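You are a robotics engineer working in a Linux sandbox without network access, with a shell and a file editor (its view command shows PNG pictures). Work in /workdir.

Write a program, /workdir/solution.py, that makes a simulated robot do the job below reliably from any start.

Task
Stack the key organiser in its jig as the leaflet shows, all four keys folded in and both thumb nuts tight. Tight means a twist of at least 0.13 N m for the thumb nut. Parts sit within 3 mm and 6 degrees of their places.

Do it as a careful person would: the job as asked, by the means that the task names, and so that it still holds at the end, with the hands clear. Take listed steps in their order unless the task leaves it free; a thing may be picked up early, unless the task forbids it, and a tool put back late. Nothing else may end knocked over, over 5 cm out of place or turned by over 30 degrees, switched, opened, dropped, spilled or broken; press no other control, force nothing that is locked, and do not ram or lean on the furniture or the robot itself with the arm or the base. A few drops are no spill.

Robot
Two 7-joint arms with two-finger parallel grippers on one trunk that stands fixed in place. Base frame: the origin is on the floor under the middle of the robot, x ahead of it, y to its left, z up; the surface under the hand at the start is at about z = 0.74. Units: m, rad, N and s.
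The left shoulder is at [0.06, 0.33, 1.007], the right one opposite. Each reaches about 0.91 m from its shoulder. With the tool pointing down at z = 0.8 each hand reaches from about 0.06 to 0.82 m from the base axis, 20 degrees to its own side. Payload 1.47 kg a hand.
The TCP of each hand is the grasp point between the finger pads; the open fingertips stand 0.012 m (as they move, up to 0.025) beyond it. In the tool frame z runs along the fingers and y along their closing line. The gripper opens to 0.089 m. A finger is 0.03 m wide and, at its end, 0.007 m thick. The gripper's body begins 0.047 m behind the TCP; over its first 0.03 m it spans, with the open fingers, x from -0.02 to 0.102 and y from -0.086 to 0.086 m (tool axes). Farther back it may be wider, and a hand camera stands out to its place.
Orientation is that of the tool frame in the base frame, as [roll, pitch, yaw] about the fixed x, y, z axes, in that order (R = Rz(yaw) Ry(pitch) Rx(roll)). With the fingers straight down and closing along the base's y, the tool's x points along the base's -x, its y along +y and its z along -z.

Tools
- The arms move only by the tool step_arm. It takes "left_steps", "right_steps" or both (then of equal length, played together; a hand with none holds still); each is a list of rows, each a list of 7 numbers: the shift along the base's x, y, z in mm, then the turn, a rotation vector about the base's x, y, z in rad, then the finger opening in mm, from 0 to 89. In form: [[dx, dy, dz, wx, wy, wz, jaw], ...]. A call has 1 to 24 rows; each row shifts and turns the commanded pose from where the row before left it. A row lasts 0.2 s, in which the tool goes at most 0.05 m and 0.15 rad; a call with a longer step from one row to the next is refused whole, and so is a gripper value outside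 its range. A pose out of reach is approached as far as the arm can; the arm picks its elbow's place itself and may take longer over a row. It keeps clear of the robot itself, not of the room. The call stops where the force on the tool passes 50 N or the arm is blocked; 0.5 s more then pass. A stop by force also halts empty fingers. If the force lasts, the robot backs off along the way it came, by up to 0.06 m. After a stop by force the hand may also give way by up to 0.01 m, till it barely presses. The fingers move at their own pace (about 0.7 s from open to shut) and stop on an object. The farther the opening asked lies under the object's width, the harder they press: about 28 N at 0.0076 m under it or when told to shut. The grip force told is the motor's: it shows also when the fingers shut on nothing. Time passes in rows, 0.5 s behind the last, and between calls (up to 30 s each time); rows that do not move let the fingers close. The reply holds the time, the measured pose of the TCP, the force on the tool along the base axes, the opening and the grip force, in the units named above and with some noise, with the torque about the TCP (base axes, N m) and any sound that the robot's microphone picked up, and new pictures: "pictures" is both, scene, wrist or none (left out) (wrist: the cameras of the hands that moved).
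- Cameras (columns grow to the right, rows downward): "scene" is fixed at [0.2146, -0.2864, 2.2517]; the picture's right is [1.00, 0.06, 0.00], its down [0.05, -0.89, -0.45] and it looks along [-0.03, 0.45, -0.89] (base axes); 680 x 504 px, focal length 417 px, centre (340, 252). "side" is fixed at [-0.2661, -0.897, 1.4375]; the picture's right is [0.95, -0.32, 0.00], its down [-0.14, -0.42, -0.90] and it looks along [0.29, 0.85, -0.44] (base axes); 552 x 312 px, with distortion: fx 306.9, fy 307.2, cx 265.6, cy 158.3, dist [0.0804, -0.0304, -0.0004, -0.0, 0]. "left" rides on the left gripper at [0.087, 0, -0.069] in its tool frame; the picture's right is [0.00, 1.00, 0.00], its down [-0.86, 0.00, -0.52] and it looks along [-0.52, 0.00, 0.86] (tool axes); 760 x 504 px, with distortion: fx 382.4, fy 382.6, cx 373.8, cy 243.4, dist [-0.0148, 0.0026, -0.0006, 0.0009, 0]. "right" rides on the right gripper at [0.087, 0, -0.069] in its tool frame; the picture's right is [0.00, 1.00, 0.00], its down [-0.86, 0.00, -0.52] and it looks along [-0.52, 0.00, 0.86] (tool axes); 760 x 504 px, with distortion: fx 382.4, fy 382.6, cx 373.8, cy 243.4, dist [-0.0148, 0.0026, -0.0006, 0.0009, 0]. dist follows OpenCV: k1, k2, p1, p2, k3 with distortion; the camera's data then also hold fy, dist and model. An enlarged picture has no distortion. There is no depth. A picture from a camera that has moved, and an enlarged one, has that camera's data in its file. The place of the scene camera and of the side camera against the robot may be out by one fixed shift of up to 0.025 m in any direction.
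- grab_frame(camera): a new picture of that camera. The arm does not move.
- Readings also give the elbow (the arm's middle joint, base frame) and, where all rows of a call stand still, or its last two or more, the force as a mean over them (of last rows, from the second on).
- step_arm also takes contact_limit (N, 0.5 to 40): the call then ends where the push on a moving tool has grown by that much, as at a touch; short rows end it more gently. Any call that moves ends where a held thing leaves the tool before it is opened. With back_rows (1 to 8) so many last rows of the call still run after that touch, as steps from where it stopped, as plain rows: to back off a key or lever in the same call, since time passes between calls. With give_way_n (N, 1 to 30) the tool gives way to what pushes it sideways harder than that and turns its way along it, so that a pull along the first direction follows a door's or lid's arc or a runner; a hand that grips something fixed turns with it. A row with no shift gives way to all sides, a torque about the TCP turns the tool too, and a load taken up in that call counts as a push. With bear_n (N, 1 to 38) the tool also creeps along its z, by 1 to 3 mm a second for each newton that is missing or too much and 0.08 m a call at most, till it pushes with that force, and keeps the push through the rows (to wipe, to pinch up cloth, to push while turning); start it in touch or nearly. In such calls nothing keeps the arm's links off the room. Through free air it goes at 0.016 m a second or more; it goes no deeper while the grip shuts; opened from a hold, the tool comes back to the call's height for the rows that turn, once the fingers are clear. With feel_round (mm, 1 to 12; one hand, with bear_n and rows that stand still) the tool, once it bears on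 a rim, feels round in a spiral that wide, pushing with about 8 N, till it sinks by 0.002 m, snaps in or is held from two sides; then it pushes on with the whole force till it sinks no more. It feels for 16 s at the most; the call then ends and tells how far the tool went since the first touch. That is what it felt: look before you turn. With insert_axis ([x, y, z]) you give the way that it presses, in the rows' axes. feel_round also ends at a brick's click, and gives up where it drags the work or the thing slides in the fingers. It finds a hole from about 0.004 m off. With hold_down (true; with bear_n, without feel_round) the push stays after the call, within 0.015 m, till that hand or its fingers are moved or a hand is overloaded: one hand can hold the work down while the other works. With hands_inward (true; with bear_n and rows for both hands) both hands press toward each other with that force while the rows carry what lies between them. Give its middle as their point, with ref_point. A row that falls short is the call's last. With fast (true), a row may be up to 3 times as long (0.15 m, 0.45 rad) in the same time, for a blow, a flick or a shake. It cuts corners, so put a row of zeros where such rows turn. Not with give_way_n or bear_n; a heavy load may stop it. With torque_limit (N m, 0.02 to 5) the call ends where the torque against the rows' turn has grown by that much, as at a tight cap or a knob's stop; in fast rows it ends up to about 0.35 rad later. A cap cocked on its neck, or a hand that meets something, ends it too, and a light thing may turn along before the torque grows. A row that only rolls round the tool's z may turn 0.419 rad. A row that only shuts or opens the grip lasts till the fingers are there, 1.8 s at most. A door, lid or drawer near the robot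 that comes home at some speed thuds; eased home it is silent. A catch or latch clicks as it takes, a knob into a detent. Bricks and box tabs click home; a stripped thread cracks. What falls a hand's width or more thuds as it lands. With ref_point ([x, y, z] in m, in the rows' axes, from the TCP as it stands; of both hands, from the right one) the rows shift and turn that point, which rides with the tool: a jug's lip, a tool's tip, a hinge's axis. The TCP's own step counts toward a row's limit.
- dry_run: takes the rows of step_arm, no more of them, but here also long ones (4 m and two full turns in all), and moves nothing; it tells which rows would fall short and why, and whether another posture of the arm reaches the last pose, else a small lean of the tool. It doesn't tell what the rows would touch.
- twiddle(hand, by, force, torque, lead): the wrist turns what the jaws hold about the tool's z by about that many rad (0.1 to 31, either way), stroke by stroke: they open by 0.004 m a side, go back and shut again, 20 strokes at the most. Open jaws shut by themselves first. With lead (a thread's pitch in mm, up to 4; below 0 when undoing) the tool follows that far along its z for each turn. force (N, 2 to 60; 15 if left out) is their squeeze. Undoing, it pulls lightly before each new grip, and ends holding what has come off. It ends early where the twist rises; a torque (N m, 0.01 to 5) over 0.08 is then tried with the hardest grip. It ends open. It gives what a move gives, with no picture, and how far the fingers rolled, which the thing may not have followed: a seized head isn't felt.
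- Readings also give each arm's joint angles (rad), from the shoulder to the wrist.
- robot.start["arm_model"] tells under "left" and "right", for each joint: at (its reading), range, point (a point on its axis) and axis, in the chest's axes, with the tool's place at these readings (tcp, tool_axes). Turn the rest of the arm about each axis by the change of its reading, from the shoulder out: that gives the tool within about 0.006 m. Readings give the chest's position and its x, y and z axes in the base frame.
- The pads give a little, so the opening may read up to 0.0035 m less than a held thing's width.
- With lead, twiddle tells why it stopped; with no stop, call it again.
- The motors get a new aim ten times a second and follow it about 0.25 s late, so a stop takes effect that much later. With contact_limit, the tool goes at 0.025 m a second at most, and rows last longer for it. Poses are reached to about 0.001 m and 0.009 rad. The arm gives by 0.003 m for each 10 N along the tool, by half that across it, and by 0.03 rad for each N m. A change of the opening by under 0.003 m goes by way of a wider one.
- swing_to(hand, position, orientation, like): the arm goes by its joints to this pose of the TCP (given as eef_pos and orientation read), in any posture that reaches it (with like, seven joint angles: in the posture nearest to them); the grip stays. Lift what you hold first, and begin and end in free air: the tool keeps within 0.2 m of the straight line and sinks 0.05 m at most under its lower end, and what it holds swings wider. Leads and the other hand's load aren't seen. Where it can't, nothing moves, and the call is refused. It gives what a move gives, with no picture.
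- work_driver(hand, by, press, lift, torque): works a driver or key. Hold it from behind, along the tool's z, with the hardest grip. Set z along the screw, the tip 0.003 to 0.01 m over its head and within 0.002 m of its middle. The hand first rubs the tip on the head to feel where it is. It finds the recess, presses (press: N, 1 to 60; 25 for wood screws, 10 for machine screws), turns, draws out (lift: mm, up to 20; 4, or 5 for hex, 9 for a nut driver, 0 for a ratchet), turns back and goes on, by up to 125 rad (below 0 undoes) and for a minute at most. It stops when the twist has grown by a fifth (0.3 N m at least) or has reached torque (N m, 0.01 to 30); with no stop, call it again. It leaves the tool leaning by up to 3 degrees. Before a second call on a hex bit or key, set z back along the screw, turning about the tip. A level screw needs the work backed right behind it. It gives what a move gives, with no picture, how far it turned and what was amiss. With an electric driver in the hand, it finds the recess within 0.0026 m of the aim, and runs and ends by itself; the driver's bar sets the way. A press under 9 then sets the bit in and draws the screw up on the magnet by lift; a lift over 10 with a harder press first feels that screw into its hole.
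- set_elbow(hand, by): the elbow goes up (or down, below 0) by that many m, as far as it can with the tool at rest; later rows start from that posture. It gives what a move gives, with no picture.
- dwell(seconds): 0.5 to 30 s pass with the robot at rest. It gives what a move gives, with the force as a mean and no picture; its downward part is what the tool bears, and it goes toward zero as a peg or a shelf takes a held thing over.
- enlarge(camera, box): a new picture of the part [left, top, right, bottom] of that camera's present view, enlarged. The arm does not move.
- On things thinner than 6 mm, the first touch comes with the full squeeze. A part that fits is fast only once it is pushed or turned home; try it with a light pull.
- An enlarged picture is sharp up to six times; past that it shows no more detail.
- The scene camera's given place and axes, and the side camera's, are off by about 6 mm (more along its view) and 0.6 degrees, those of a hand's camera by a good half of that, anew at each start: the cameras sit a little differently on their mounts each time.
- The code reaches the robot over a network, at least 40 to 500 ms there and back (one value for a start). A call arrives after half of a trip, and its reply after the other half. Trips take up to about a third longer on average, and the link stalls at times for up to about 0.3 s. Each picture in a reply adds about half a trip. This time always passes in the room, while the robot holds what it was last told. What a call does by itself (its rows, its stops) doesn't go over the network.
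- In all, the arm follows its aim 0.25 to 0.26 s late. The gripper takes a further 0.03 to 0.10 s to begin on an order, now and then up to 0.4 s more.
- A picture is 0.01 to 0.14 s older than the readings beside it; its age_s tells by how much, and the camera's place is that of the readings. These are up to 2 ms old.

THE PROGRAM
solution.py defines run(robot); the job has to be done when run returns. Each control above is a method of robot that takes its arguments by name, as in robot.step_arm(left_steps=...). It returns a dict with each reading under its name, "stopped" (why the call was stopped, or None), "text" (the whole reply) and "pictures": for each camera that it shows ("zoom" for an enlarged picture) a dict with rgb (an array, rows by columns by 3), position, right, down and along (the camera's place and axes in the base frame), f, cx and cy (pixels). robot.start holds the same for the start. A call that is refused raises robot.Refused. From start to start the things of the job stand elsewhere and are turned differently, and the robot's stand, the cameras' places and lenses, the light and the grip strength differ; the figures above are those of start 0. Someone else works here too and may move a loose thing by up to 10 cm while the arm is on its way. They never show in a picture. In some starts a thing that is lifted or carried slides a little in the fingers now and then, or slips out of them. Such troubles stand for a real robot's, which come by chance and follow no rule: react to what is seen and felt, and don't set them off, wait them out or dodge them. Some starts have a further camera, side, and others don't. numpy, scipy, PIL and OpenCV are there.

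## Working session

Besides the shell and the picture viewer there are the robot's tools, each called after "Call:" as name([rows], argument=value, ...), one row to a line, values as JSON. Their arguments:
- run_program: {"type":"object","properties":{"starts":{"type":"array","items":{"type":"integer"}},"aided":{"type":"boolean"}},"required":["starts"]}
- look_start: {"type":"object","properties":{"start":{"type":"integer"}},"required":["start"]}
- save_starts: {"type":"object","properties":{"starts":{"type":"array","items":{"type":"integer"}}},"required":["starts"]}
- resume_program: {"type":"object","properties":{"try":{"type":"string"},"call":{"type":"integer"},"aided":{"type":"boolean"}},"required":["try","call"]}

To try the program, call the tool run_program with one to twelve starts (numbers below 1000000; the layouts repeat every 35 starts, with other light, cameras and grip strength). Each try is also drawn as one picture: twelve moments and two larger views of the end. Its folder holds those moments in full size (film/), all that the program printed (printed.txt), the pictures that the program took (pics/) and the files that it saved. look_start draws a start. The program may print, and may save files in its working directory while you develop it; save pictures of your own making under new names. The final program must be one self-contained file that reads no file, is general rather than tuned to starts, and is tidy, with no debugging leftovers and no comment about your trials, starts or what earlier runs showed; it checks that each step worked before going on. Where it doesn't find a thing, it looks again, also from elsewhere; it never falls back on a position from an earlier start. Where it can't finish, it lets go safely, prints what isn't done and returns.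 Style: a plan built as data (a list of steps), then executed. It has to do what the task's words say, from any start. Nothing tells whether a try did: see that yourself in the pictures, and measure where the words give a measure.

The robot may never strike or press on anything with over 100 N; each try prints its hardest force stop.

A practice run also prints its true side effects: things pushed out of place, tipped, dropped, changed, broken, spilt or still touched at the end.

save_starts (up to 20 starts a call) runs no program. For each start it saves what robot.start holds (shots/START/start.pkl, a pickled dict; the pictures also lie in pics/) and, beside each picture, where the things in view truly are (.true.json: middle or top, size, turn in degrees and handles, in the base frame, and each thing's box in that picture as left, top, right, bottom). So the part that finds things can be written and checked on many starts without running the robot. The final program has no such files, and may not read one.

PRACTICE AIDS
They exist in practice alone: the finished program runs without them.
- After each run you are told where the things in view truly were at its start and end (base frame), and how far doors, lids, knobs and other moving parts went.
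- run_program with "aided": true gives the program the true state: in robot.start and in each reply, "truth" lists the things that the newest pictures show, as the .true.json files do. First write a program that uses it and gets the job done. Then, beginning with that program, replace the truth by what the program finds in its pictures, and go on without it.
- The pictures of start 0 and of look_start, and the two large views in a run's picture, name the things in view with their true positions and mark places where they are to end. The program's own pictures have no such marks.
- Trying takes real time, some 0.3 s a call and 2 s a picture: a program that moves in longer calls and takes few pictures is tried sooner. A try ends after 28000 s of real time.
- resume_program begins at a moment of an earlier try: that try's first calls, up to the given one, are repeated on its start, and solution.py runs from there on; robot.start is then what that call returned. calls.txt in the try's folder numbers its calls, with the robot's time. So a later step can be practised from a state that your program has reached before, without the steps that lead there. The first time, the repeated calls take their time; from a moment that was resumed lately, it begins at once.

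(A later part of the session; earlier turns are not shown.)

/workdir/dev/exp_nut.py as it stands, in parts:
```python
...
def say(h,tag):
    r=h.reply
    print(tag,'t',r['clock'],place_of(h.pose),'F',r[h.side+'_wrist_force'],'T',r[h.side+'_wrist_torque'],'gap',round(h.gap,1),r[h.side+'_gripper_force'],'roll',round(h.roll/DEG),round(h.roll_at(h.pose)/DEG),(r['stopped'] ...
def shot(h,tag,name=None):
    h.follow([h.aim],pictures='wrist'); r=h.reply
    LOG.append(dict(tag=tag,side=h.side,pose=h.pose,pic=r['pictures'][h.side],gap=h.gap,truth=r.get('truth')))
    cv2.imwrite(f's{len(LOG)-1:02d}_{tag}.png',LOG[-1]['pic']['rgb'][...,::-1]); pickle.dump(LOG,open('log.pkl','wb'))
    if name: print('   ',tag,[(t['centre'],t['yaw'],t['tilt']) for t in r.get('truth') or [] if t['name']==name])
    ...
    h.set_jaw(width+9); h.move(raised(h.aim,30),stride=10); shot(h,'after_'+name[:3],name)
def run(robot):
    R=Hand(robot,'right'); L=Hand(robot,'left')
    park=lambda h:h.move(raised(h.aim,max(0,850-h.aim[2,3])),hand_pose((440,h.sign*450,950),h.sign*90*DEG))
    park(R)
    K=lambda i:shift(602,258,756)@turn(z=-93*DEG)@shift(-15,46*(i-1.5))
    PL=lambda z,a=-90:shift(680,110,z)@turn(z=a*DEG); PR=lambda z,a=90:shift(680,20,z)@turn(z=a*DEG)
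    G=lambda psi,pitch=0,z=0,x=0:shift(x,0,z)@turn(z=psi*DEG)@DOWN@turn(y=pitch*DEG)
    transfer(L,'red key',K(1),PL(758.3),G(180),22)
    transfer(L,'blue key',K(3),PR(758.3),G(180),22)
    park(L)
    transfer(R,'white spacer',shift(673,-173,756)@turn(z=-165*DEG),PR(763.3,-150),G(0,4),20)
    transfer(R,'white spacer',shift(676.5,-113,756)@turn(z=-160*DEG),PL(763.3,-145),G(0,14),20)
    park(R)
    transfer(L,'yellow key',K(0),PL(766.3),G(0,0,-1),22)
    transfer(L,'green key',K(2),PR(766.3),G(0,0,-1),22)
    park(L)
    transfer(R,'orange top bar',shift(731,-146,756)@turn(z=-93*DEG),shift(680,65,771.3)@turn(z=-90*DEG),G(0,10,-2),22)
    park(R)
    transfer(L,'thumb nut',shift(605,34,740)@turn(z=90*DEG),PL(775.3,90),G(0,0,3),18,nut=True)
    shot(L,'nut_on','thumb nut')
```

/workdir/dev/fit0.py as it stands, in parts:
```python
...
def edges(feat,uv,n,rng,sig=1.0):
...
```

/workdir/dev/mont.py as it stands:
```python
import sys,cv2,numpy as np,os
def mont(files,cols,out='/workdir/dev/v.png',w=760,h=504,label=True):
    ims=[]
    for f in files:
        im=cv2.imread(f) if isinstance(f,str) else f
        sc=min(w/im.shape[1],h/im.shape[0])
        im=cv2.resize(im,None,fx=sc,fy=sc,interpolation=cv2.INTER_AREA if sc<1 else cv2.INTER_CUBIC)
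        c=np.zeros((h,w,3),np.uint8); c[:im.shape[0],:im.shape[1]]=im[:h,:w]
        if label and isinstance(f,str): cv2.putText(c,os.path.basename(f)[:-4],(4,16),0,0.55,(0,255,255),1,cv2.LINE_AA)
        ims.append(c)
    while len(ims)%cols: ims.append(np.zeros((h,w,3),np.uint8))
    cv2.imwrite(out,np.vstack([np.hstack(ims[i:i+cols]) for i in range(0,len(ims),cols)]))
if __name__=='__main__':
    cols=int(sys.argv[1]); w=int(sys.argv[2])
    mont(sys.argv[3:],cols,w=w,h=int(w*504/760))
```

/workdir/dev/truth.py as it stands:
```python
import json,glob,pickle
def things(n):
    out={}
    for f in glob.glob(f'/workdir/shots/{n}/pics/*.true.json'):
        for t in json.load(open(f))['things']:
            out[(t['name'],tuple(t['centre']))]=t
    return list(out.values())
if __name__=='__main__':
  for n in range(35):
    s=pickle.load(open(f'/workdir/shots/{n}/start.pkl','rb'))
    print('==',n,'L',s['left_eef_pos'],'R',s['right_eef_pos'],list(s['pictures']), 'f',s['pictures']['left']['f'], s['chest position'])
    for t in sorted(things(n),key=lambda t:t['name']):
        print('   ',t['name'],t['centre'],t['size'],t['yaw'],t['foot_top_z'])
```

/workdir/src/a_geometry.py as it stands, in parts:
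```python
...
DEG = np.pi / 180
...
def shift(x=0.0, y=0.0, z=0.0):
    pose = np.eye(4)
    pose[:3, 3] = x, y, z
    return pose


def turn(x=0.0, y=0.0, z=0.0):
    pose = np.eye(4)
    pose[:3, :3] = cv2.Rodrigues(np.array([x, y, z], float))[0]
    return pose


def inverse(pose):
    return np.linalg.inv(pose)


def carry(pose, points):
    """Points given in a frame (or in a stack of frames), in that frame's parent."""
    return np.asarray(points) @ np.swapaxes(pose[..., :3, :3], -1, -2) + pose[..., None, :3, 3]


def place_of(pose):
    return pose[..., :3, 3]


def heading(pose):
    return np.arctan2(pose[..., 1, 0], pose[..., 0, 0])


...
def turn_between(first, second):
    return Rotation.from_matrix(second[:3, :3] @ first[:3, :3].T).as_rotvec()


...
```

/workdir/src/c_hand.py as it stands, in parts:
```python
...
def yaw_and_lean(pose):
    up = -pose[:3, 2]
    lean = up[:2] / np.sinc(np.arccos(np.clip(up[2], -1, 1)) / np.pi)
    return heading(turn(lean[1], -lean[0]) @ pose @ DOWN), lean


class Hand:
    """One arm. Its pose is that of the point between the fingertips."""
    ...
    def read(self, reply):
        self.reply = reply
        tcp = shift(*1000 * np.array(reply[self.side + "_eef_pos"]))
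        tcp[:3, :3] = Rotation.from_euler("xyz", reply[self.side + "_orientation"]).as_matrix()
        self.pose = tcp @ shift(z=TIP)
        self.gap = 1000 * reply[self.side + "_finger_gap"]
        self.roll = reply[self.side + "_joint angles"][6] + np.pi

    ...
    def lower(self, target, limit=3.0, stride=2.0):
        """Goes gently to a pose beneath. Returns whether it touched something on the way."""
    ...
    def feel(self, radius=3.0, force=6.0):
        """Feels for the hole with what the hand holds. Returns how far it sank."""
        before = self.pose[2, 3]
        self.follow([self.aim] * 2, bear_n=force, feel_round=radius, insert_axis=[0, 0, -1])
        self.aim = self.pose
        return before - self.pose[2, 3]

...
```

View /workdir/dev/v.png

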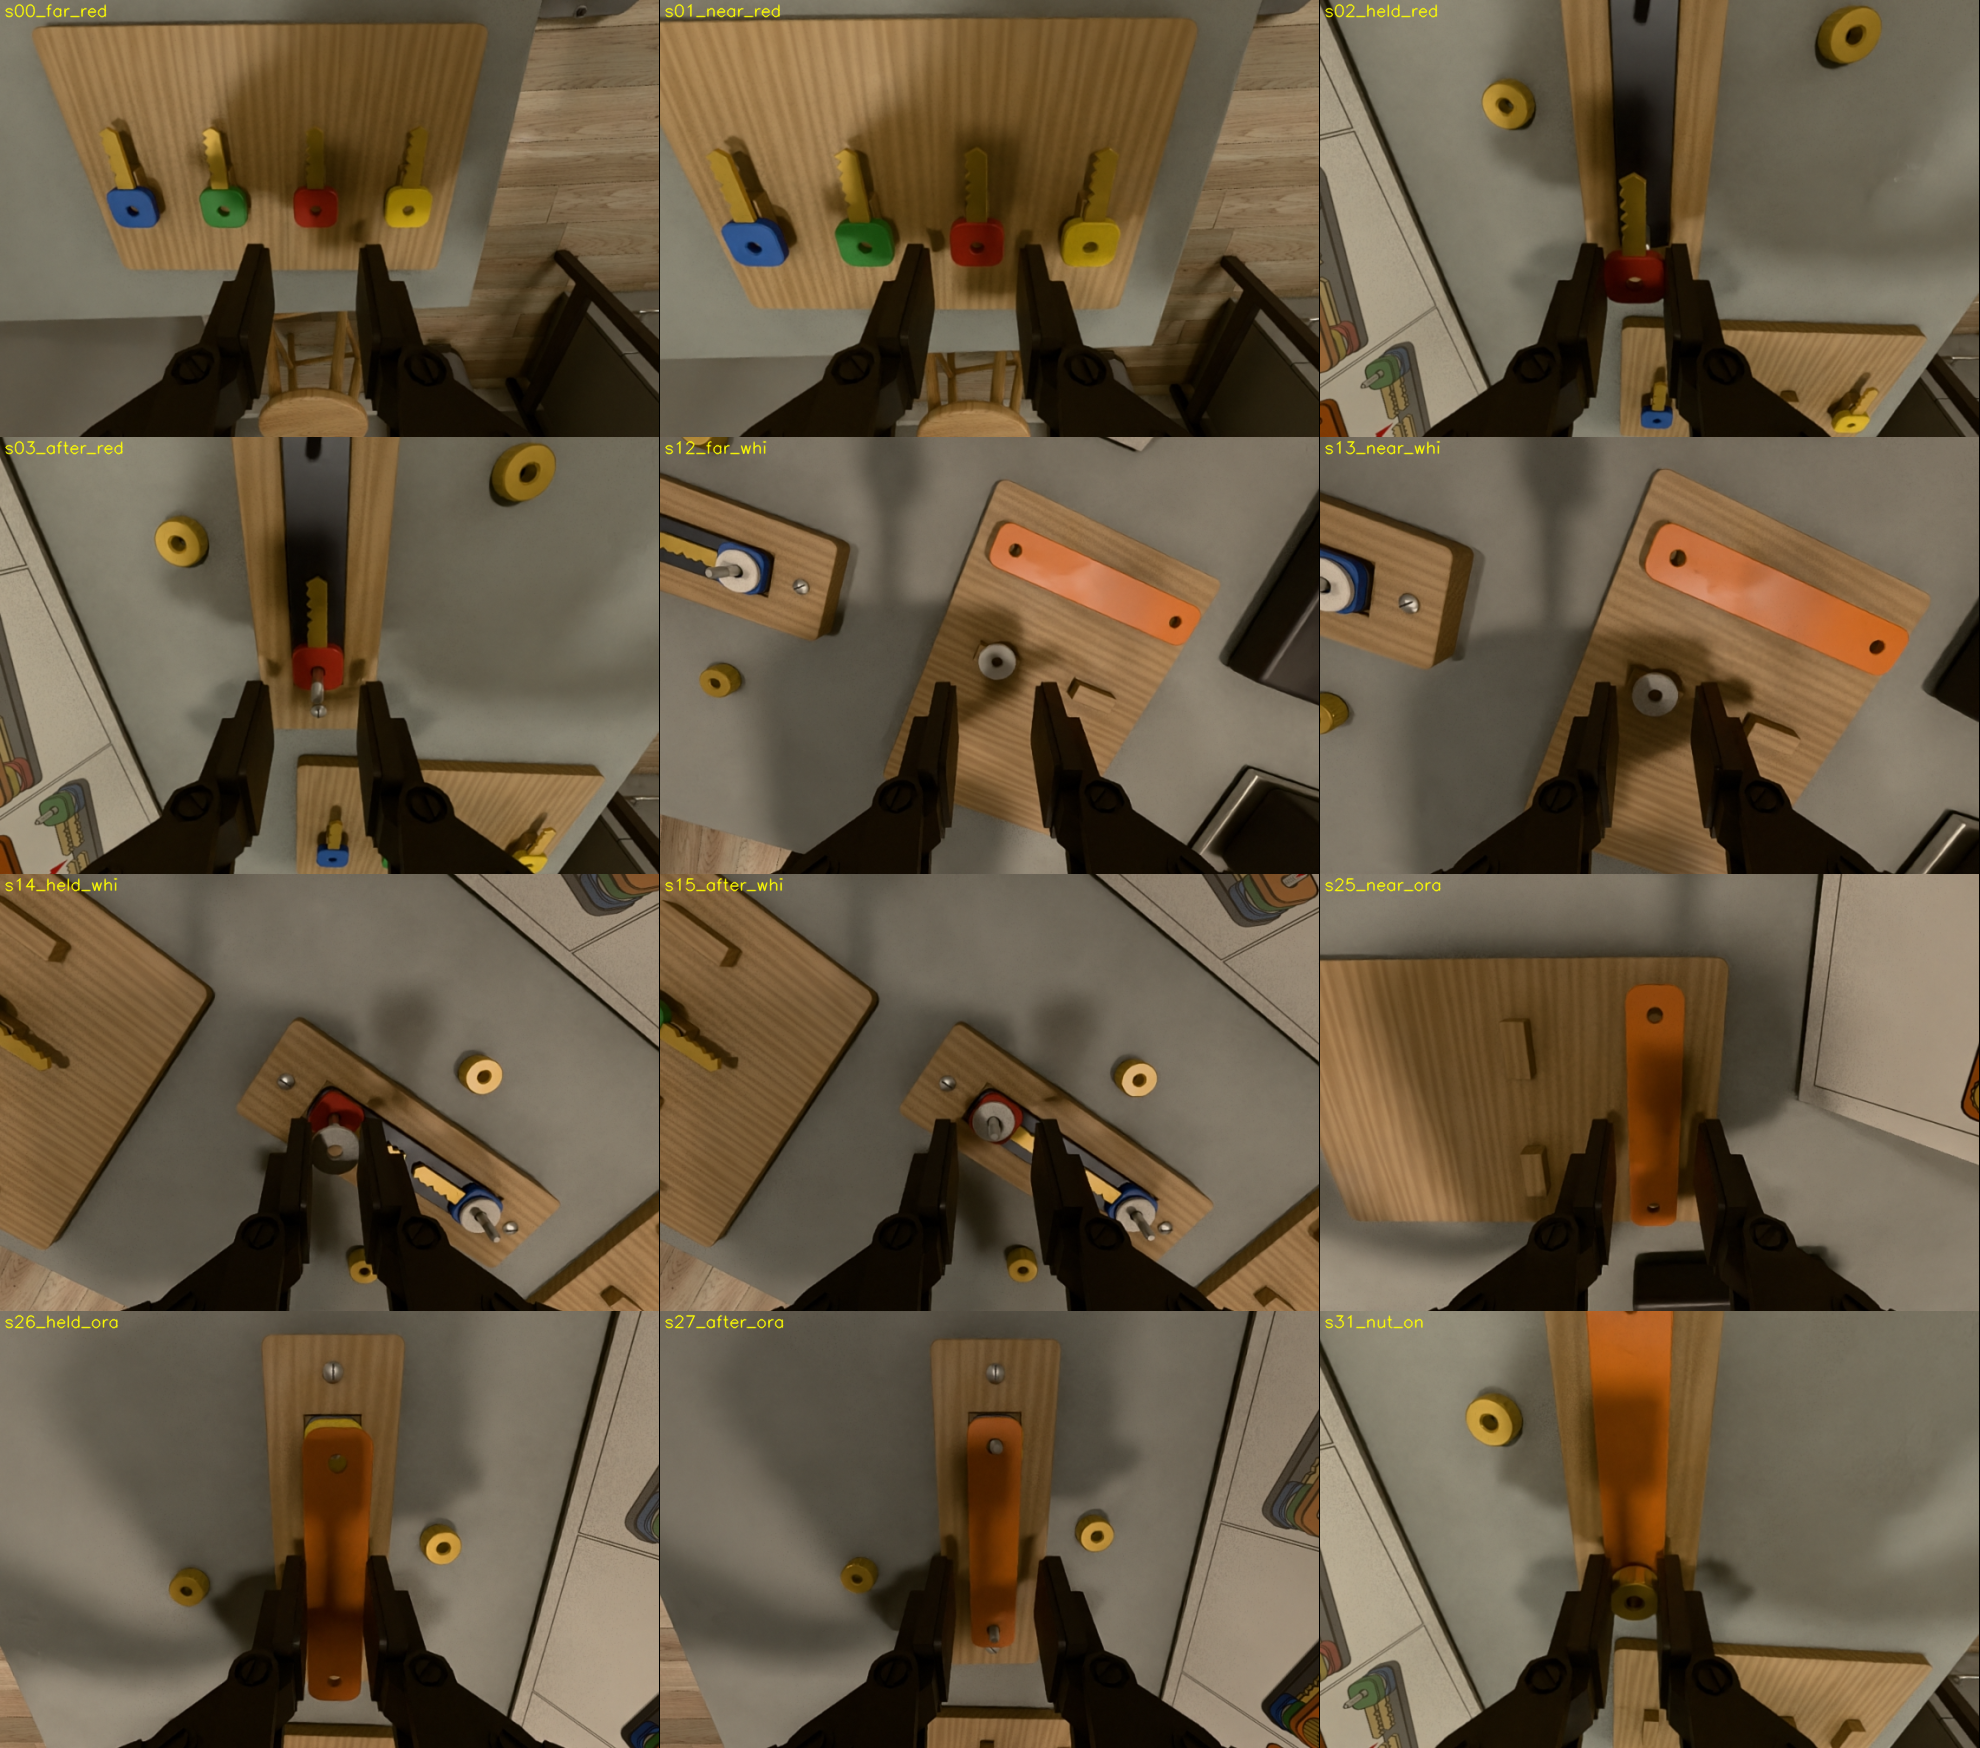

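```bash
cd /workdir
python3 - <<'E'
s=open('dev/exp_nut.py').read()
head=s[:s.index('def run(robot)')]
open('dev/exp_head.py','w').write(head)
open('dev/exp_tw.py','w').write('''
def extra(r): print([l for l in r['text'].split('\\n') if not l.startswith(('left_','right_','chest','clock'))], [k for k in r if not k.startswith(('left_','right_','chest','clock'))])
def run(robot):
    L=Hand(robot,'left'); L.jaw=0
    say(L,'start')
    for k in range(4):
        L.read(robot.twiddle(hand='left',by=12,force=15,torque=0.2,lead=0.8)); L.aim=L.pose; L.jaw=L.gap
        say(L,'tw'); extra(L.reply); shot(L,'tw','thumb nut')
''')
E
cat src/a_geometry.py src/c_hand.py dev/exp_head.py dev/exp_tw.py > solution.py
```

```text
(no output)
```

Call:
resume_program(try="014_start0", call=120, aided=true)

```text
start 0: the program ran to its end; ended at 400 s after 8 calls; force stops 0; side effects: none; picture: runs/015_start0/film.png
truly, at the start (base frame, m): red key middle [0.579, 0.259, 0.758], turned -93.0 degrees; blue key middle [0.671, 0.255, 0.758], turned -93.0 degrees; yellow key middle [0.533, 0.261, 0.758], turned -93.0 degrees; green key middle [0.625, 0.257, 0.758], turned -93.0 degrees; white spacer middle [0.677, -0.113, 0.757], turned -93.0 degrees; white spacer middle [0.673, -0.173, 0.757], turned -93.0 degrees; orange top bar middle [0.731, -0.146, 0.758], turned -93.0 degrees; thumb nut middle [0.735, 0.059, 0.745], turned -5.0 degrees; thumb nut middle [0.605, 0.034, 0.745], turned -11.0 degrees; ribbed beech board middle [0.665, -0.143, 0.748], turned -93.0 degrees; camera middle [0.605, -0.355, 0.781], turned -90.0 degrees; bottom bar middle [0.68, 0.065, 0.768], turned -90.0 degrees; ribbed beech board middle [0.602, 0.258, 0.748], turned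 -93.0 degrees; microphone middle [0.77, -0.285, 0.82], turned -90.0 degrees
truly, at the end (base frame, m): red key middle [0.68, 0.093, 0.761], turned -90.0 degrees; blue key middle [0.68, 0.035, 0.761], turned 89.0 degrees; yellow key middle [0.68, 0.094, 0.769], turned -88.0 degrees; green key middle [0.681, 0.035, 0.769], turned 87.0 degrees; orange top bar middle [0.68, 0.064, 0.773], turned -90.0 degrees; thumb nut middle [0.735, 0.059, 0.745], turned -5.0 degrees; thumb nut middle [0.68, 0.11, 0.78], turned -41.0 degrees; bottom bar middle [0.68, 0.065, 0.768], turned -90.0 degrees; ribbed beech board middle [0.602, 0.258, 0.748], turned -93.0 degrees; leaflet middle [0.891, 0.068, 0.873], turned -89.0 degrees; ribbed beech board middle [0.665, -0.141, 0.748], turned -93.0 degrees; camera middle [0.605, -0.355, 0.781], turned -90.0 degrees; recorder middle [0.625, -0.665, 0.767], turned -90.0 degrees; blue plug middle [0.72, -0.452, 0.746], turned 0.0 degrees; white plug middle [0.755, -0.427, 0.746], turned 0.0 degrees; microphone middle [0.77, -0.285, 0.82], turned -90.0 degrees
start t 241.7 [679.2 108.8 782.2] F [-0.5, 0.0, 0.5] T [-0.04, 0.01, 0.01] gap 16.6 27.7 roll 115 110 
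tw t 288.4 [680.6 110.1 781.3] F [-1.0, -0.2, -0.4] T [0.01, 0.0, 0.01] gap 25.8 0.1 roll 147 142 
['fingers rolled: 12.008', 'strokes: 6'] ['stopped', 'text', 'fingers rolled', 'strokes', 'truth', 'pictures']
    tw [([0.735, 0.059, 0.745], -5.0, 0), ([0.68, 0.11, 0.783], 11.0, 0)]
tw t 336.7 [679.8 110.6 781.9] F [0.5, 0.3, 0.1] T [0.0, 0.01, -0.01] gap 25.8 0.0 roll 177 174 
['fingers rolled: 12.008', 'strokes: 6'] ['stopped', 'text', 'fingers rolled', 'strokes', 'truth', 'pictures']
    tw [([0.735, 0.059, 0.745], -5.0, 0), ([0.68, 0.11, 0.782], 42.0, 0)]
tw t 376.2 [679.4 109.5 781.6] F [-0.2, 0.4, -1.1] T [0.0, -0.02, 0.03] gap 25.8 0.1 roll 42 27 
['fingers rolled: 12.008', 'strokes: 5'] ['stopped', 'text', 'fingers rolled', 'strokes', 'truth', 'pictures']
    tw [([0.735, 0.059, 0.745], -5.0, 0), ([0.68, 0.11, 0.78], 75.0, 0)]
tw t 399.1 [679.8 109.8 781.7] F [1.0, -0.4, 0.2] T [-0.02, 0.01, 0.01] gap 25.8 0.1 roll 142 136 r
['fingers rolled: 1.745', 'strokes: 3', 'stopped: the twist at the wrist rose to the torque asked for'] ['stopped', 'text', 'fingers rolled', 'strokes', 'truth', 'pictures']
    tw [([0.735, 0.059, 0.745], -5.0, 0), ([0.68, 0.11, 0.78], -41.0, 0)]
```

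```bash
cd /workdir; cut -c1-600 runs/015_start0/printed.txt | head -70
```

```text
start t 241.7 [679.2 108.8 782.2] F [-0.5, 0.0, 0.5] T [-0.04, 0.01, 0.01] gap 16.6 27.7 roll 115 110 
tw t 288.4 [680.6 110.1 781.3] F [-1.0, -0.2, -0.4] T [0.01, 0.0, 0.01] gap 25.8 0.1 roll 147 142 
['fingers rolled: 12.008', 'strokes: 6'] ['stopped', 'text', 'fingers rolled', 'strokes', 'truth', 'pictures']
    tw [([0.735, 0.059, 0.745], -5.0, 0), ([0.68, 0.11, 0.783], 11.0, 0)]
tw t 336.7 [679.8 110.6 781.9] F [0.5, 0.3, 0.1] T [0.0, 0.01, -0.01] gap 25.8 0.0 roll 177 174 
['fingers rolled: 12.008', 'strokes: 6'] ['stopped', 'text', 'fingers rolled', 'strokes', 'truth', 'pictures']
    tw [([0.735, 0.059, 0.745], -5.0, 0), ([0.68, 0.11, 0.782], 42.0, 0)]
tw t 376.2 [679.4 109.5 781.6] F [-0.2, 0.4, -1.1] T [0.0, -0.02, 0.03] gap 25.8 0.1 roll 42 27 
['fingers rolled: 12.008', 'strokes: 5'] ['stopped', 'text', 'fingers rolled', 'strokes', 'truth', 'pictures']
    tw [([0.735, 0.059, 0.745], -5.0, 0), ([0.68, 0.11, 0.78], 75.0, 0)]
tw t 399.1 [679.8 109.8 781.7] F [1.0, -0.4, 0.2] T [-0.02, 0.01, 0.01] gap 25.8 0.1 roll 142 136 r
['fingers rolled: 1.745', 'strokes: 3', 'stopped: the twist at the wrist rose to the torque asked for'] ['stopped', 'text', 'fingers rolled', 'strokes', 'truth', 'pictures']
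    tw [([0.735, 0.059, 0.745], -5.0, 0), ([0.68, 0.11, 0.78], -41.0, 0)]
```

```bash
cd /workdir
cat > src/b_camera.py <<'E'
# ---------------------------------------------------------------- cameras

TABLE, BOARD, RIB = 740.0, 748.0, 756.0
MOUNT = shift(87, 0, -69 - 24.7) @ turn(y=-31.1 * DEG) @ turn(z=90 * DEG)


@dataclass
class Lens:
    """What is known of a hand camera: where it sits, and the colour that it gives the table."""
    mount: np.ndarray = field(default_factory=MOUNT.copy)
    grey: np.ndarray = None


class View:
    """A picture of a hand camera with the pose that the hand had."""

    def __init__(self, picture, pose, gap, lens):
        self.rgb = np.asarray(picture["rgb"], np.float32)
        self.pose, self.gap, self.lens = pose, gap, lens
        self.focal = np.array([picture["f"], picture.get("fy", picture["f"])])
        self.centre = np.array([picture["cx"], picture["cy"]]) - 0.5
        self.distortion = picture.get("dist", [0.0] * 5)

    @property
    def camera(self):
        return self.pose @ self.lens.mount

    def project(self, points):
        seen = (points - place_of(self.camera)) @ self.camera[:3, :3]
        depth = np.maximum(seen[..., 2], 1e-3)
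        x, y = np.clip(seen[..., 0] / depth, -2, 2), np.clip(seen[..., 1] / depth, -2, 2)
        k1, k2, p1, p2, k3 = self.distortion
        r2 = x * x + y * y
        gain = 1 + r2 * (k1 + r2 * (k2 + r2 * k3))
        bent = np.stack([x * gain + 2 * p1 * x * y + p2 * (r2 + 2 * x * x),
                         y * gain + 2 * p2 * x * y + p1 * (r2 + 2 * y * y)], axis=-1)
        return bent * self.focal + self.centre


E
cat > dev/data.py <<'E'
import pickle,glob,json,numpy as np,sys
sys.path.insert(0,'/workdir/dev')
np.set_printoptions(suppress=True,linewidth=220,precision=2)
def load(*names):
    ns={}
    exec(compile(''.join(open(f'/workdir/src/{n}.py').read() for n in names),'src','exec'),ns)
    return ns
def old_views(ns,run):
    out={}; lens={'left':ns['Lens'](),'right':ns['Lens']()}
    for l in pickle.load(open(f'/workdir/runs/{run}/log.pkl','rb')):
        if 'pose' in l: P=l['pose']
        else:
            P=np.eye(4); P[:3,:3]=l['R']; P[:3,3]=l['p']*1000+l['R'][:,2]*24.7; l['gap']*=1000
        v=ns['View'](l['pic'],P,l['gap'],lens[l['side']]); v.truth=l['truth']; v.tag=l['tag']; v.side=l['side']; v.run=run
        out[len(out)]=v
    return list(out.values())
E
python3 - <<'E'
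import sys; sys.path.insert(0,'/workdir/dev')
from data import *
ns=load('a_geometry','b_camera'); globals().update({k:v for k,v in ns.items() if not k.startswith('__')})
print(MOUNT.round(4))
import truth as T
for n in (36,37,38,39,40,41,42,44,45,46,66):
    V=old_views(ns,f'010_start{n}')
    for v in V[2:4]:
        th={}
        for t in v.truth: th.setdefault(t['name'],[]).append(t)
        J=[t for t in sum([w.truth for w in V],[]) if t['name']=='bottom bar'][0]
        Jp=shift(*np.array(J['centre'][:2])*1000,0)@turn(z=(J['yaw']+90)*DEG)
        g=np.array([[x,y,740] for x in range(-150,60,10) for y in range(-100,100,10)],float)
        uv=v.project(carry(Jp,g)).round().astype(int); ok=(uv>=0).all(1)&(uv<[760,504]).all(1)
        c=v.rgb[uv[ok,1],uv[ok,0]]; c=c[c.sum(1)>150]; grey=np.median(c[c[:,0]<1.35*c[:,2]],0)
        print(n,v.side,grey,np.log(grey[[0,2]]/grey[1]))
print(list(pickle.load(open('/workdir/runs/014_start0/log.pkl','rb'))[0]['pic'].keys()))
E
```

```text
[[  0.    -0.86  -0.52  87.  ]
 [  1.     0.     0.     0.  ]
 [  0.    -0.52   0.86 -93.7 ]
 [  0.     0.     0.     1.  ]]
36 left [185. 175. 159.] [ 0.06 -0.1 ]
36 right [148. 142. 130.] [ 0.04 -0.09]
37 left [124. 121. 110.] [ 0.02 -0.1 ]
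37 right [137. 137. 127.] [ 0.   -0.08]
38 left [145. 141. 128.] [ 0.03 -0.1 ]
38 right [143.5 141.  128. ] [ 0.02 -0.1 ]
39 left [148. 144. 127.] [ 0.03 -0.13]
39 right [145. 138. 123.] [ 0.05 -0.12]
40 left [176.5 169.  150. ] [ 0.04 -0.12]
40 right [169. 155. 135.] [ 0.09 -0.14]
41 left [153. 154. 149.] [-0.01 -0.03]
41 right [140. 144. 143.] [-0.03 -0.01]
42 left [172. 167. 157.] [ 0.03 -0.06]
42 right [193. 191. 180.] [ 0.01 -0.06]
44 left [136. 125. 113.] [ 0.08 -0.1 ]
44 right [143. 136. 124.] [ 0.05 -0.09]
45 left [133.  128.5 119. ] [ 0.03 -0.08]
45 right [151. 148. 138.] [ 0.02 -0.07]
46 left [139. 135. 125.] [ 0.03 -0.08]
46 right [157. 141. 122.] [ 0.11 -0.14]
66 left [122. 121. 114.] [ 0.01 -0.06]
66 right [159. 151. 138.] [ 0.05 -0.09]
['position', 'right', 'down', 'along', 'f', 'cx', 'cy', 'fy', 'dist', 'model', 'age_s', 'rgb']
```

```bash
cd /workdir; cat > src/b_camera.py <<'E'
# ---------------------------------------------------------------- shapes

TABLE, BOARD, RIB = 740.0, 748.0, 756.0     # heights of what a part may lie on
JIG_TOP, POST_TOP, POST_SPAN = 757.0, 783.0, 45.0


def rim(length, width, radius, z, x=0.0, lower=False, step=1.5):
    """Samples of a level edge round a rounded box: place, tangent and the side it is seen from."""
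    angles = (np.arange(4)[:, None] + np.linspace(0, 1, 9)).ravel() * np.pi / 2
    corners = np.repeat([[1, 1], [-1, 1], [-1, -1], [1, -1]], 9, axis=0)
    ring = corners * [length / 2 - radius, width / 2 - radius] + radius * np.c_[np.cos(angles), np.sin(angles)]
    ring, angles = np.vstack([ring, ring[:1]]), np.r_[angles, 2 * np.pi]
    run = np.r_[0, np.cumsum(np.linalg.norm(np.diff(ring, axis=0), axis=1) + 1e-9)]
    at = np.linspace(0, run[-1], max(16, int(run[-1] / step)), endpoint=False)
    px, py, out = (np.interp(at, run, values) for values in (ring[:, 0] + x, ring[:, 1], angles))
    zero = np.zeros_like(px)
    facing = np.c_[np.cos(out), np.sin(out), zero] if lower else np.c_[zero, zero, zero + 1]
    return np.stack([np.c_[px, py, zero + z], np.c_[-np.sin(out), np.cos(out), zero], facing], axis=1)


def slab(length, width, radius, height, bevel=0.3, step=1.5):
    return np.vstack([rim(length - 2 * bevel, width - 2 * bevel, radius - bevel, height - bevel, step=step),
                      rim(length, width, radius, bevel, lower=True, step=step)])


def hole(diameter, z, x=0.0):
    return rim(diameter, diameter, diameter / 2, z, x)


JIG_EDGES = np.vstack([slab(170, 54, 4.5, JIG_TOP - TABLE, step=3), rim(113, 23, 0.5, JIG_TOP - TABLE, step=3)])


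# ---------------------------------------------------------------- cameras

MOUNT = shift(87, 0, -69 - 24.7) @ turn(y=-31.1 * DEG) @ turn(z=90 * DEG)


@dataclass
class Lens:
    """What is known of a hand camera: where it sits, and the colour that it gives the table."""
    mount: np.ndarray = field(default_factory=MOUNT.copy)
    grey: np.ndarray = None


def sample(image, pixels):
    """The image's values at an array of pixel places; zero outside."""
    flat = pixels.reshape(-1, 2).astype(np.float32)
    padded = np.vstack([flat, np.zeros((-len(flat) % 1024, 2), np.float32)]).reshape(-1, 1024, 2)
    values = cv2.remap(image, padded, None, cv2.INTER_LINEAR)
    return values.reshape(-1, *image.shape[2:])[:len(flat)].reshape(pixels.shape[:-1] + image.shape[2:])


class View:
    """A picture of a hand camera with the pose that the hand had."""

    def __init__(self, picture, pose, gap, lens):
        self.rgb = np.asarray(picture["rgb"], np.float32)
        self.pose, self.lens = pose, lens
        self.focal = np.array([picture["f"], picture.get("fy", picture["f"])])
        self.centre = np.array([picture["cx"], picture["cy"]]) - 0.5
        self.distortion = picture.get("dist", [0.0] * 5)
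        self.clear = self.past_fingers(gap)
        smooth = cv2.GaussianBlur(self.rgb, (0, 0), 0.8)
        level = 8 * (cv2.GaussianBlur(self.rgb.max(axis=2), (0, 0), 6)[..., None] + 15)
        across, down = (cv2.Sobel(smooth, cv2.CV_32F, *way) / level for way in ((1, 0), (0, 1)))
        self.tensor = np.dstack([(a * b).sum(axis=2) for a, b in ((across, across), (across, down), (down, down))])

    @property
    def camera(self):
        return self.pose @ self.lens.mount

    def project(self, points):
        seen = (points - place_of(self.camera)) @ self.camera[:3, :3]
        depth = np.maximum(seen[..., 2], 1e-3)
        x, y = np.clip(seen[..., 0] / depth, -2, 2), np.clip(seen[..., 1] / depth, -2, 2)
        k1, k2, p1, p2, k3 = self.distortion
        r2 = x * x + y * y
        gain = 1 + r2 * (k1 + r2 * (k2 + r2 * k3))
        bent = np.stack([x * gain + 2 * p1 * x * y + p2 * (r2 + 2 * x * x),
                         y * gain + 2 * p2 * x * y + p1 * (r2 + 2 * y * y)], axis=-1)
        return bent * self.focal + self.centre

    def past_fingers(self, gap):
        """One where the picture shows the room, zero at its border and on the fingers."""
        clear = np.zeros(self.rgb.shape[:2], np.float32)
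        clear[3:-3, 3:-3] = 1
        half = gap / 2
        links = [(16, half - 0.5, half + 9, 1, -20), (17, half - 0.5, half + 15, -14, -50), (22, half + 2, half + 26, -36, -58),
                 (24, 8, 66, -66, -74)]
        for side in (1, -1):
            boxes = [np.array(list(itertools.product((-x, x), (side * inner, side * outer), (low, high))), float)
                     for x, inner, outer, low, high in links]
            for solid in (boxes[0], boxes[1], np.vstack(boxes[2:])):
                pixels = self.project(carry(self.pose, solid)).round().astype(np.int32)
                cv2.fillConvexPoly(clear, cv2.convexHull(pixels), 0)
        return clear

    def sharpness(self, pixels, normals):
        """How steeply the colour changes along the normals."""
        xx, xy, yy = np.moveaxis(sample(self.tensor, pixels), -1, 0)
        nx, ny = normals[..., 0], normals[..., 1]
        return np.sqrt(np.maximum(xx * nx * nx + 2 * xy * nx * ny + yy * ny * ny, 0))

    def trace(self, edges, poses):
        """Where the edges fall in the picture: pixels, normals, and whether each is in sight."""
        points = carry(poses, edges[:, 0])
        pixels = self.project(points)
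        along = self.project(carry(poses, edges[:, 0] + 0.1 * edges[:, 1])) - pixels
        normals = along[..., ::-1] * [1, -1] / (np.linalg.norm(along, axis=-1, keepdims=True) + 1e-9)
        facing = edges[:, 2] @ np.swapaxes(poses[..., :3, :3], -1, -2)
        ray = place_of(self.camera) - points
        faces = np.sum(facing * ray, axis=-1) > 0.15 * np.linalg.norm(ray, axis=-1)
        return pixels, normals, faces & (sample(self.clear, pixels) > 0.5)


# ---------------------------------------------------------------- fitting shapes to pictures

FAINT = 0.04                                # the sharpness of an edge that is just seen


def agreement(views, edges, poses):
    """For each pose, the share of the shape's edges that the pictures show (0 to 1)."""
    total = count = 0
    for view in views:
        pixels, normals, seen = view.trace(edges, poses)
        across = view.sharpness(pixels, normals)
        clean = np.maximum(across - view.sharpness(pixels, normals[..., ::-1] * [1, -1]), 0)
        total = total + np.sum(seen * clean / (clean + FAINT), axis=-1)
        count = count + np.maximum(seen.sum(axis=-1), 0.3 * len(edges))
    return total / count


def find_edges(view, edges, pose, reach):
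    """The picture's edges nearest to the shape's: shape points, pixels, normals, weights."""
    pixels, normals, seen = view.trace(edges, pose)
    pixels, normals, points = pixels[seen], normals[seen], edges[seen, 0]
    if not len(points):
        return points, pixels, normals, np.zeros(0)
    steps = np.arange(-reach - 1, reach + 1.1)
    profile = view.sharpness(pixels[:, None] + steps[:, None] * normals[:, None], normals[:, None])
    before, here, after = profile[:, :-2], profile[:, 1:-1], profile[:, 2:]
    merit = here * (here >= before) * (here >= after) * np.exp(-0.5 * (steps[1:-1] / reach) ** 2)
    row, best = np.arange(len(points)), merit.argmax(axis=1)
    a, b, c = before[row, best], here[row, best], after[row, best]
    offset = steps[best + 1] + np.clip(0.5 * (a - c) / np.minimum(a - 2 * b + c, -1e-9), -0.5, 0.5)
    return points, pixels + offset[:, None] * normals, normals, (merit[row, best] > 0) * b * b / (b * b + FAINT ** 2)


def adjust(views, edges, pose_for, spread, starts=None, reaches=(3, 2, 2)):
    """Fits the unknowns of pose_for, which are about zero within spread, to the pictures' edges."""
    spread = np.asarray(spread, float)
    unknowns = np.zeros(len(spread))
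    for reach in reaches:
        poses = starts or [pose_for(unknowns * spread)] * len(views)
        found = [find_edges(view, edges, pose, reach) for view, pose in zip(views, poses)]

        def misfit(scaled):
            pose = pose_for(scaled * spread)
            gaps = [weights * np.sum((view.project(carry(pose, points)) - pixels) * normals, axis=1)
                    for view, (points, pixels, normals, weights) in zip(views, found)]
            gaps = np.concatenate(gaps)
            return np.r_[gaps / (1 + (gaps / 0.7) ** 2) ** 0.25, 0.7 * scaled]

        unknowns, starts = least_squares(misfit, unknowns, max_nfev=25, xtol=1e-4).x, None
    return pose_for(unknowns * spread)


def nudged(pose, by):
    """The pose shifted and turned along its own axes."""
    return pose @ shift(*by[:3]) @ turn(*by[3:6])


def spread_round(pose, span, step, yaws=(0.0,), lifts=(0.0,)):
    """A stack of poses on a grid round a pose."""
    steps = np.arange(-round(span / step), round(span / step) + 1) * step
    offsets = np.array(list(itertools.product(steps, steps, lifts)))
    poses = np.repeat([pose @ turn(z=yaw) for yaw in yaws], len(offsets), axis=0)
    poses[:, :3, 3] += np.tile(offsets, (len(yaws), 1))
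    return poses


def best_of(views, edges, poses):
    return poses[np.argmax(agreement(views, edges, poses))]


E
cat > dev/t_cal.py <<'E'
from data import *
import time
ns=load('a_geometry','b_camera'); globals().update({k:v for k,v in ns.items() if not k.startswith('__')})
from mont import mont
def draw(v,edges,pose,z=2,box=None):
    im=cv2.resize(v.rgb[...,::-1].astype('u1'),None,fx=z,fy=z,interpolation=cv2.INTER_CUBIC)
    c=cv2.resize(v.clear,None,fx=z,fy=z); im[c<0.5,0]=120
    px,n,s=v.trace(edges,pose)
    for u in px[s]: cv2.circle(im,tuple(np.round((u+0.5)*z-0.5).astype(int)),1,(0,255,0),-1)
    if box:
        u=np.round(px.mean(0)*z).astype(int); b=box*z; im=cv2.copyMakeBorder(im,b,b,b,b,0); u=np.clip(u,0,[760*z,504*z]); im=im[u[1]:u[1]+2*b,u[0]:u[0]+2*b]
    return im
def calibrate(views,jig):
    lens=views[0].lens; m0=MOUNT
    starts=[]
    for v in views:
        p=best_of([v],JIG_EDGES[::2],spread_round(jig,10,1.0))
        starts.append(adjust([v],JIG_EDGES,lambda x:nudged(p,x),[3,3,3,.01,.01,.03],reaches=(5,3)))
    def pose_for(x):
        lens.mount=nudged(m0,x[:6]); return jig@shift(x[6],x[7],x[9])@turn(z=x[8])
    return adjust(views,JIG_EDGES,pose_for,[4,4,4,.008,.008,.008,10,10,.05,ZS],starts)
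ZS=0.01
if __name__=='__main__':
  V=[v for v in old_views(ns,'007_start0') if v.tag.startswith('cal')]
  for side in('left','right'):
    W=[v for v in V if v.side==side]
    for ZS in (0.01,3):
      for sub in (W,W[:4],W[-4:]):
        W[0].lens.mount=MOUNT; t=time.time()
        J=calibrate(sub,shift(682,63,740)@turn(z=90*DEG))
        m=inverse(MOUNT)@W[0].lens.mount
        print(side,len(sub),place_of(J),heading(J)/DEG,place_of(m),turn_between(np.eye(4),m)*1000,[round(float(agreement([v],JIG_EDGES,J)),2) for v in W],round(time.time()-t,1))
    if side=='left':
        print([(place_of(v.pose).round(),round(yaw_and_lean(v.pose)[0]/DEG)) for v in W] if 0 else '')
        mont([draw(v,JIG_EDGES,J) for v in (W[0],W[3],W[4],W[8])],2,w=1000,h=663)
E
cd dev; python3 t_cal.py
```

```text
left 14 [680.01  65.06 740.  ] 89.66763445649171 [3.63 3.75 4.93] [ 7.78 -3.73  3.54] [0.76, 0.79, 0.74, 0.78, 0.75, 0.76, 0.79, 0.74, 0.74, 0.76, 0.74, 0.76, 0.77, 0.77] 0.8
left 4 [680.17  64.99 739.99] 89.78289573417324 [3.36 4.13 4.94] [ 8.78 -2.19  2.32] [0.76, 0.79, 0.74, 0.78, 0.72, 0.72, 0.78, 0.71, 0.73, 0.75, 0.73, 0.76, 0.77, 0.77] 0.2
left 4 [679.33  64.75 740.  ] 90.26832881526377 [2.82 2.41 5.  ] [ 1.59 -2.29 -7.  ] [0.42, 0.4, 0.58, 0.35, 0.37, 0.44, 0.43, 0.43, 0.56, 0.7, 0.75, 0.76, 0.78, 0.78] 0.3
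left 14 [680.03  65.07 739.78] 89.65680594969857 [3.63 3.64 5.1 ] [ 7.77 -3.77  3.72] [0.76, 0.79, 0.74, 0.78, 0.75, 0.76, 0.79, 0.74, 0.74, 0.76, 0.74, 0.76, 0.77, 0.77] 0.8
left 4 [679.81  64.9  738.88] 89.83765232098902 [3.59 2.88 5.61] [ 7.42 -3.15  1.4 ] [0.77, 0.79, 0.72, 0.78, 0.75, 0.76, 0.72, 0.75, 0.64, 0.71, 0.74, 0.72, 0.69, 0.75] 0.2
left 4 [679.33  64.91 740.57] 90.20901922322261 [3.15 2.59 4.44] [ 1.69 -3.55 -6.46] [0.49, 0.48, 0.64, 0.41, 0.4, 0.48, 0.45, 0.45, 0.5, 0.71, 0.75, 0.76, 0.79, 0.78] 0.3

right 8 [679.94  64.93 740.  ] 90.03369540100596 [-3.54  2.   -0.92] [ 0.91 -4.   -1.76] [0.75, 0.76, 0.76, 0.79, 0.81, 0.78, 0.8, 0.78] 0.4
right 4 [679.61  64.95 740.  ] 90.41023149380084 [-4.96  2.26 -0.82] [ 2.07  1.49 -7.04] [0.75, 0.76, 0.76, 0.79, 0.79, 0.62, 0.78, 0.68] 0.2
right 4 [679.91  64.74 740.  ] 90.12664594428807 [-3.1   0.27 -0.84] [-5.18 -5.6  -4.7 ] [0.68, 0.71, 0.69, 0.77, 0.81, 0.78, 0.8, 0.78] 0.2
right 8 [679.85  64.93 740.44] 90.0925022604992 [-3.54  1.88 -1.27] [-0.19 -3.8  -2.7 ] [0.75, 0.76, 0.76, 0.79, 0.81, 0.78, 0.79, 0.78] 0.4
right 4 [679.68  65.2  741.07] 90.19334228283508 [-4.43  2.27 -1.8 ] [ 0.87  0.51 -3.44] [0.75, 0.76, 0.76, 0.79, 0.79, 0.77, 0.74, 0.77] 0.2
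right 4 [680.    64.76 739.59] 90.08704590722701 [-3.14  0.2  -0.48] [-4.74 -5.63 -3.95] [0.66, 0.7, 0.68, 0.78, 0.81, 0.78, 0.8, 0.78] 0.2
```

View /workdir/dev/v.png

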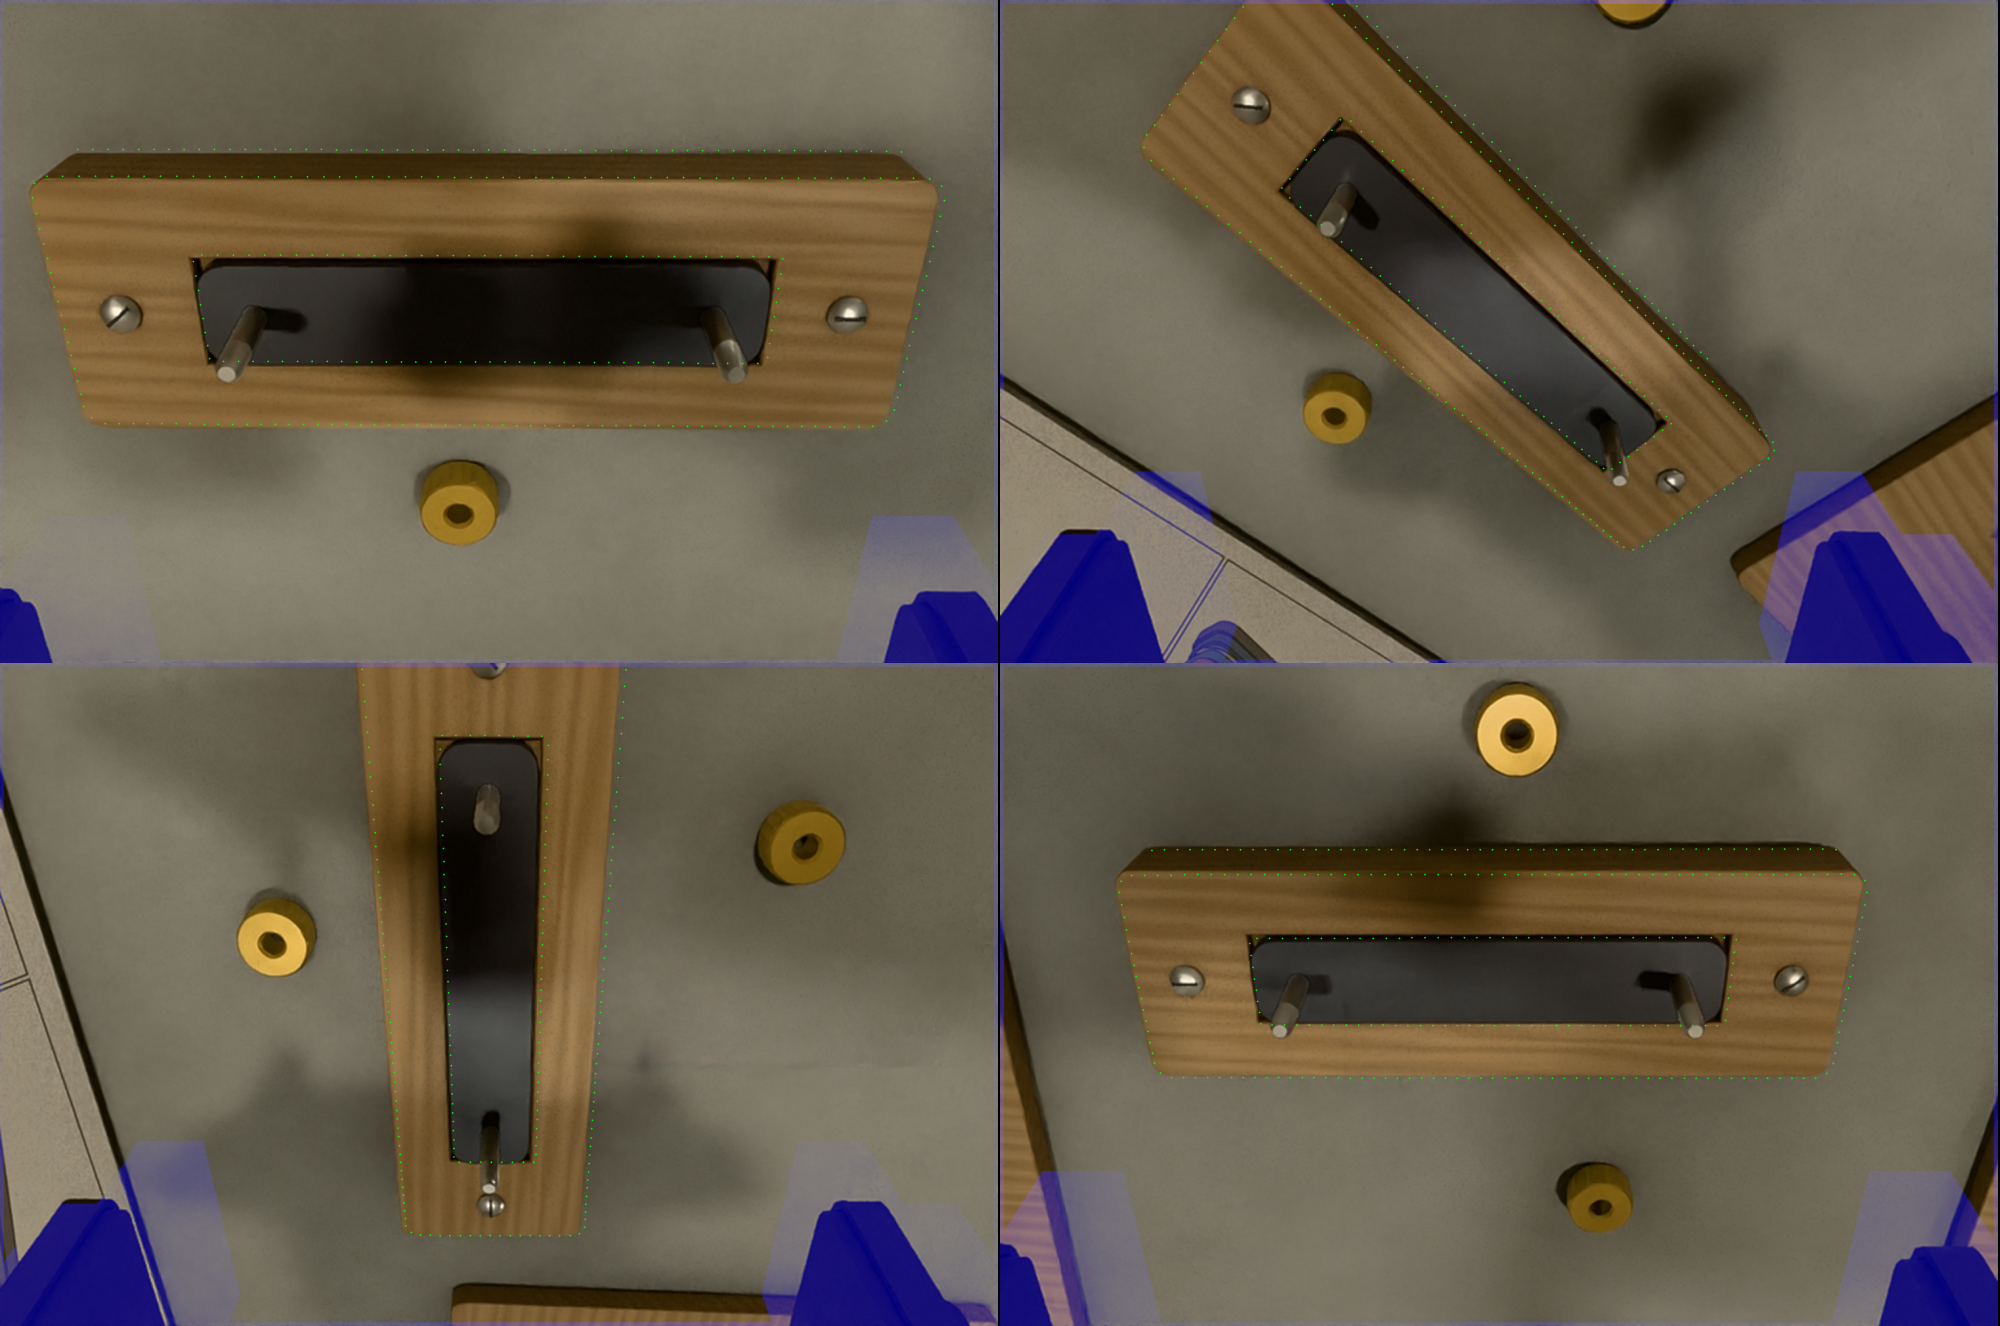

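```bash
cd /workdir/dev; cat > t_geo.py <<'E'
from t_cal import *
import t_cal
def cal0():
    V=[v for v in old_views(ns,'007_start0') if v.tag.startswith('cal')]; out={}
    for side in('left','right'):
        W=[v for v in V if v.side==side]; calibrate(W,shift(680,65,740)@turn(z=90*DEG)); out[side]=W[0].lens.mount
    return out
def rect(v,pose,ex,ey,res=0.1):
    g=np.stack(np.meshgrid(np.arange(-ex,ex,res),np.arange(ey,-ey,-res)),-1); P=np.dstack([g,np.zeros(g.shape[:2])])
    im=sample(v.rgb,v.project(carry(pose,P)))[...,::-1].astype('u1').copy()
    for x in np.arange(-100,100,5):
        for y in np.arange(-100,100,5): cv2.circle(im,(int((x+ex)/res),int((ey-y)/res)),1,(255,255,255) if x%10 or y%10 else (255,0,255),-1)
    return im
if __name__=='__main__':
    M=cal0(); pickle.dump(M,open('mount0.pkl','wb'))
    V=old_views(ns,'014_start0')
    for v in V: v.lens.mount=M[v.side]
    K=lambda i:shift(602,258,761)@turn(z=-93*DEG)@shift(0,46*(i-1.5))
    ims=[rect(V[1],K(i),32,20) for i in (0,1,2,3)]+[rect(V[13],shift(676.5,-113,759)@turn(z=-93*DEG),32,20),rect(V[25],shift(731,-146,760)@turn(z=-93*DEG)@shift(-35),32,20),rect(V[29],shift(605,34,750),32,20),rect(V[28],shift(605,34,750),32,20),rect(V[25],shift(676.5,-113,756)@turn(z=-93*DEG),32,20)]
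    mont(ims,3,w=640,h=400)
E
python3 t_geo.py
```

```text
(no output)
```

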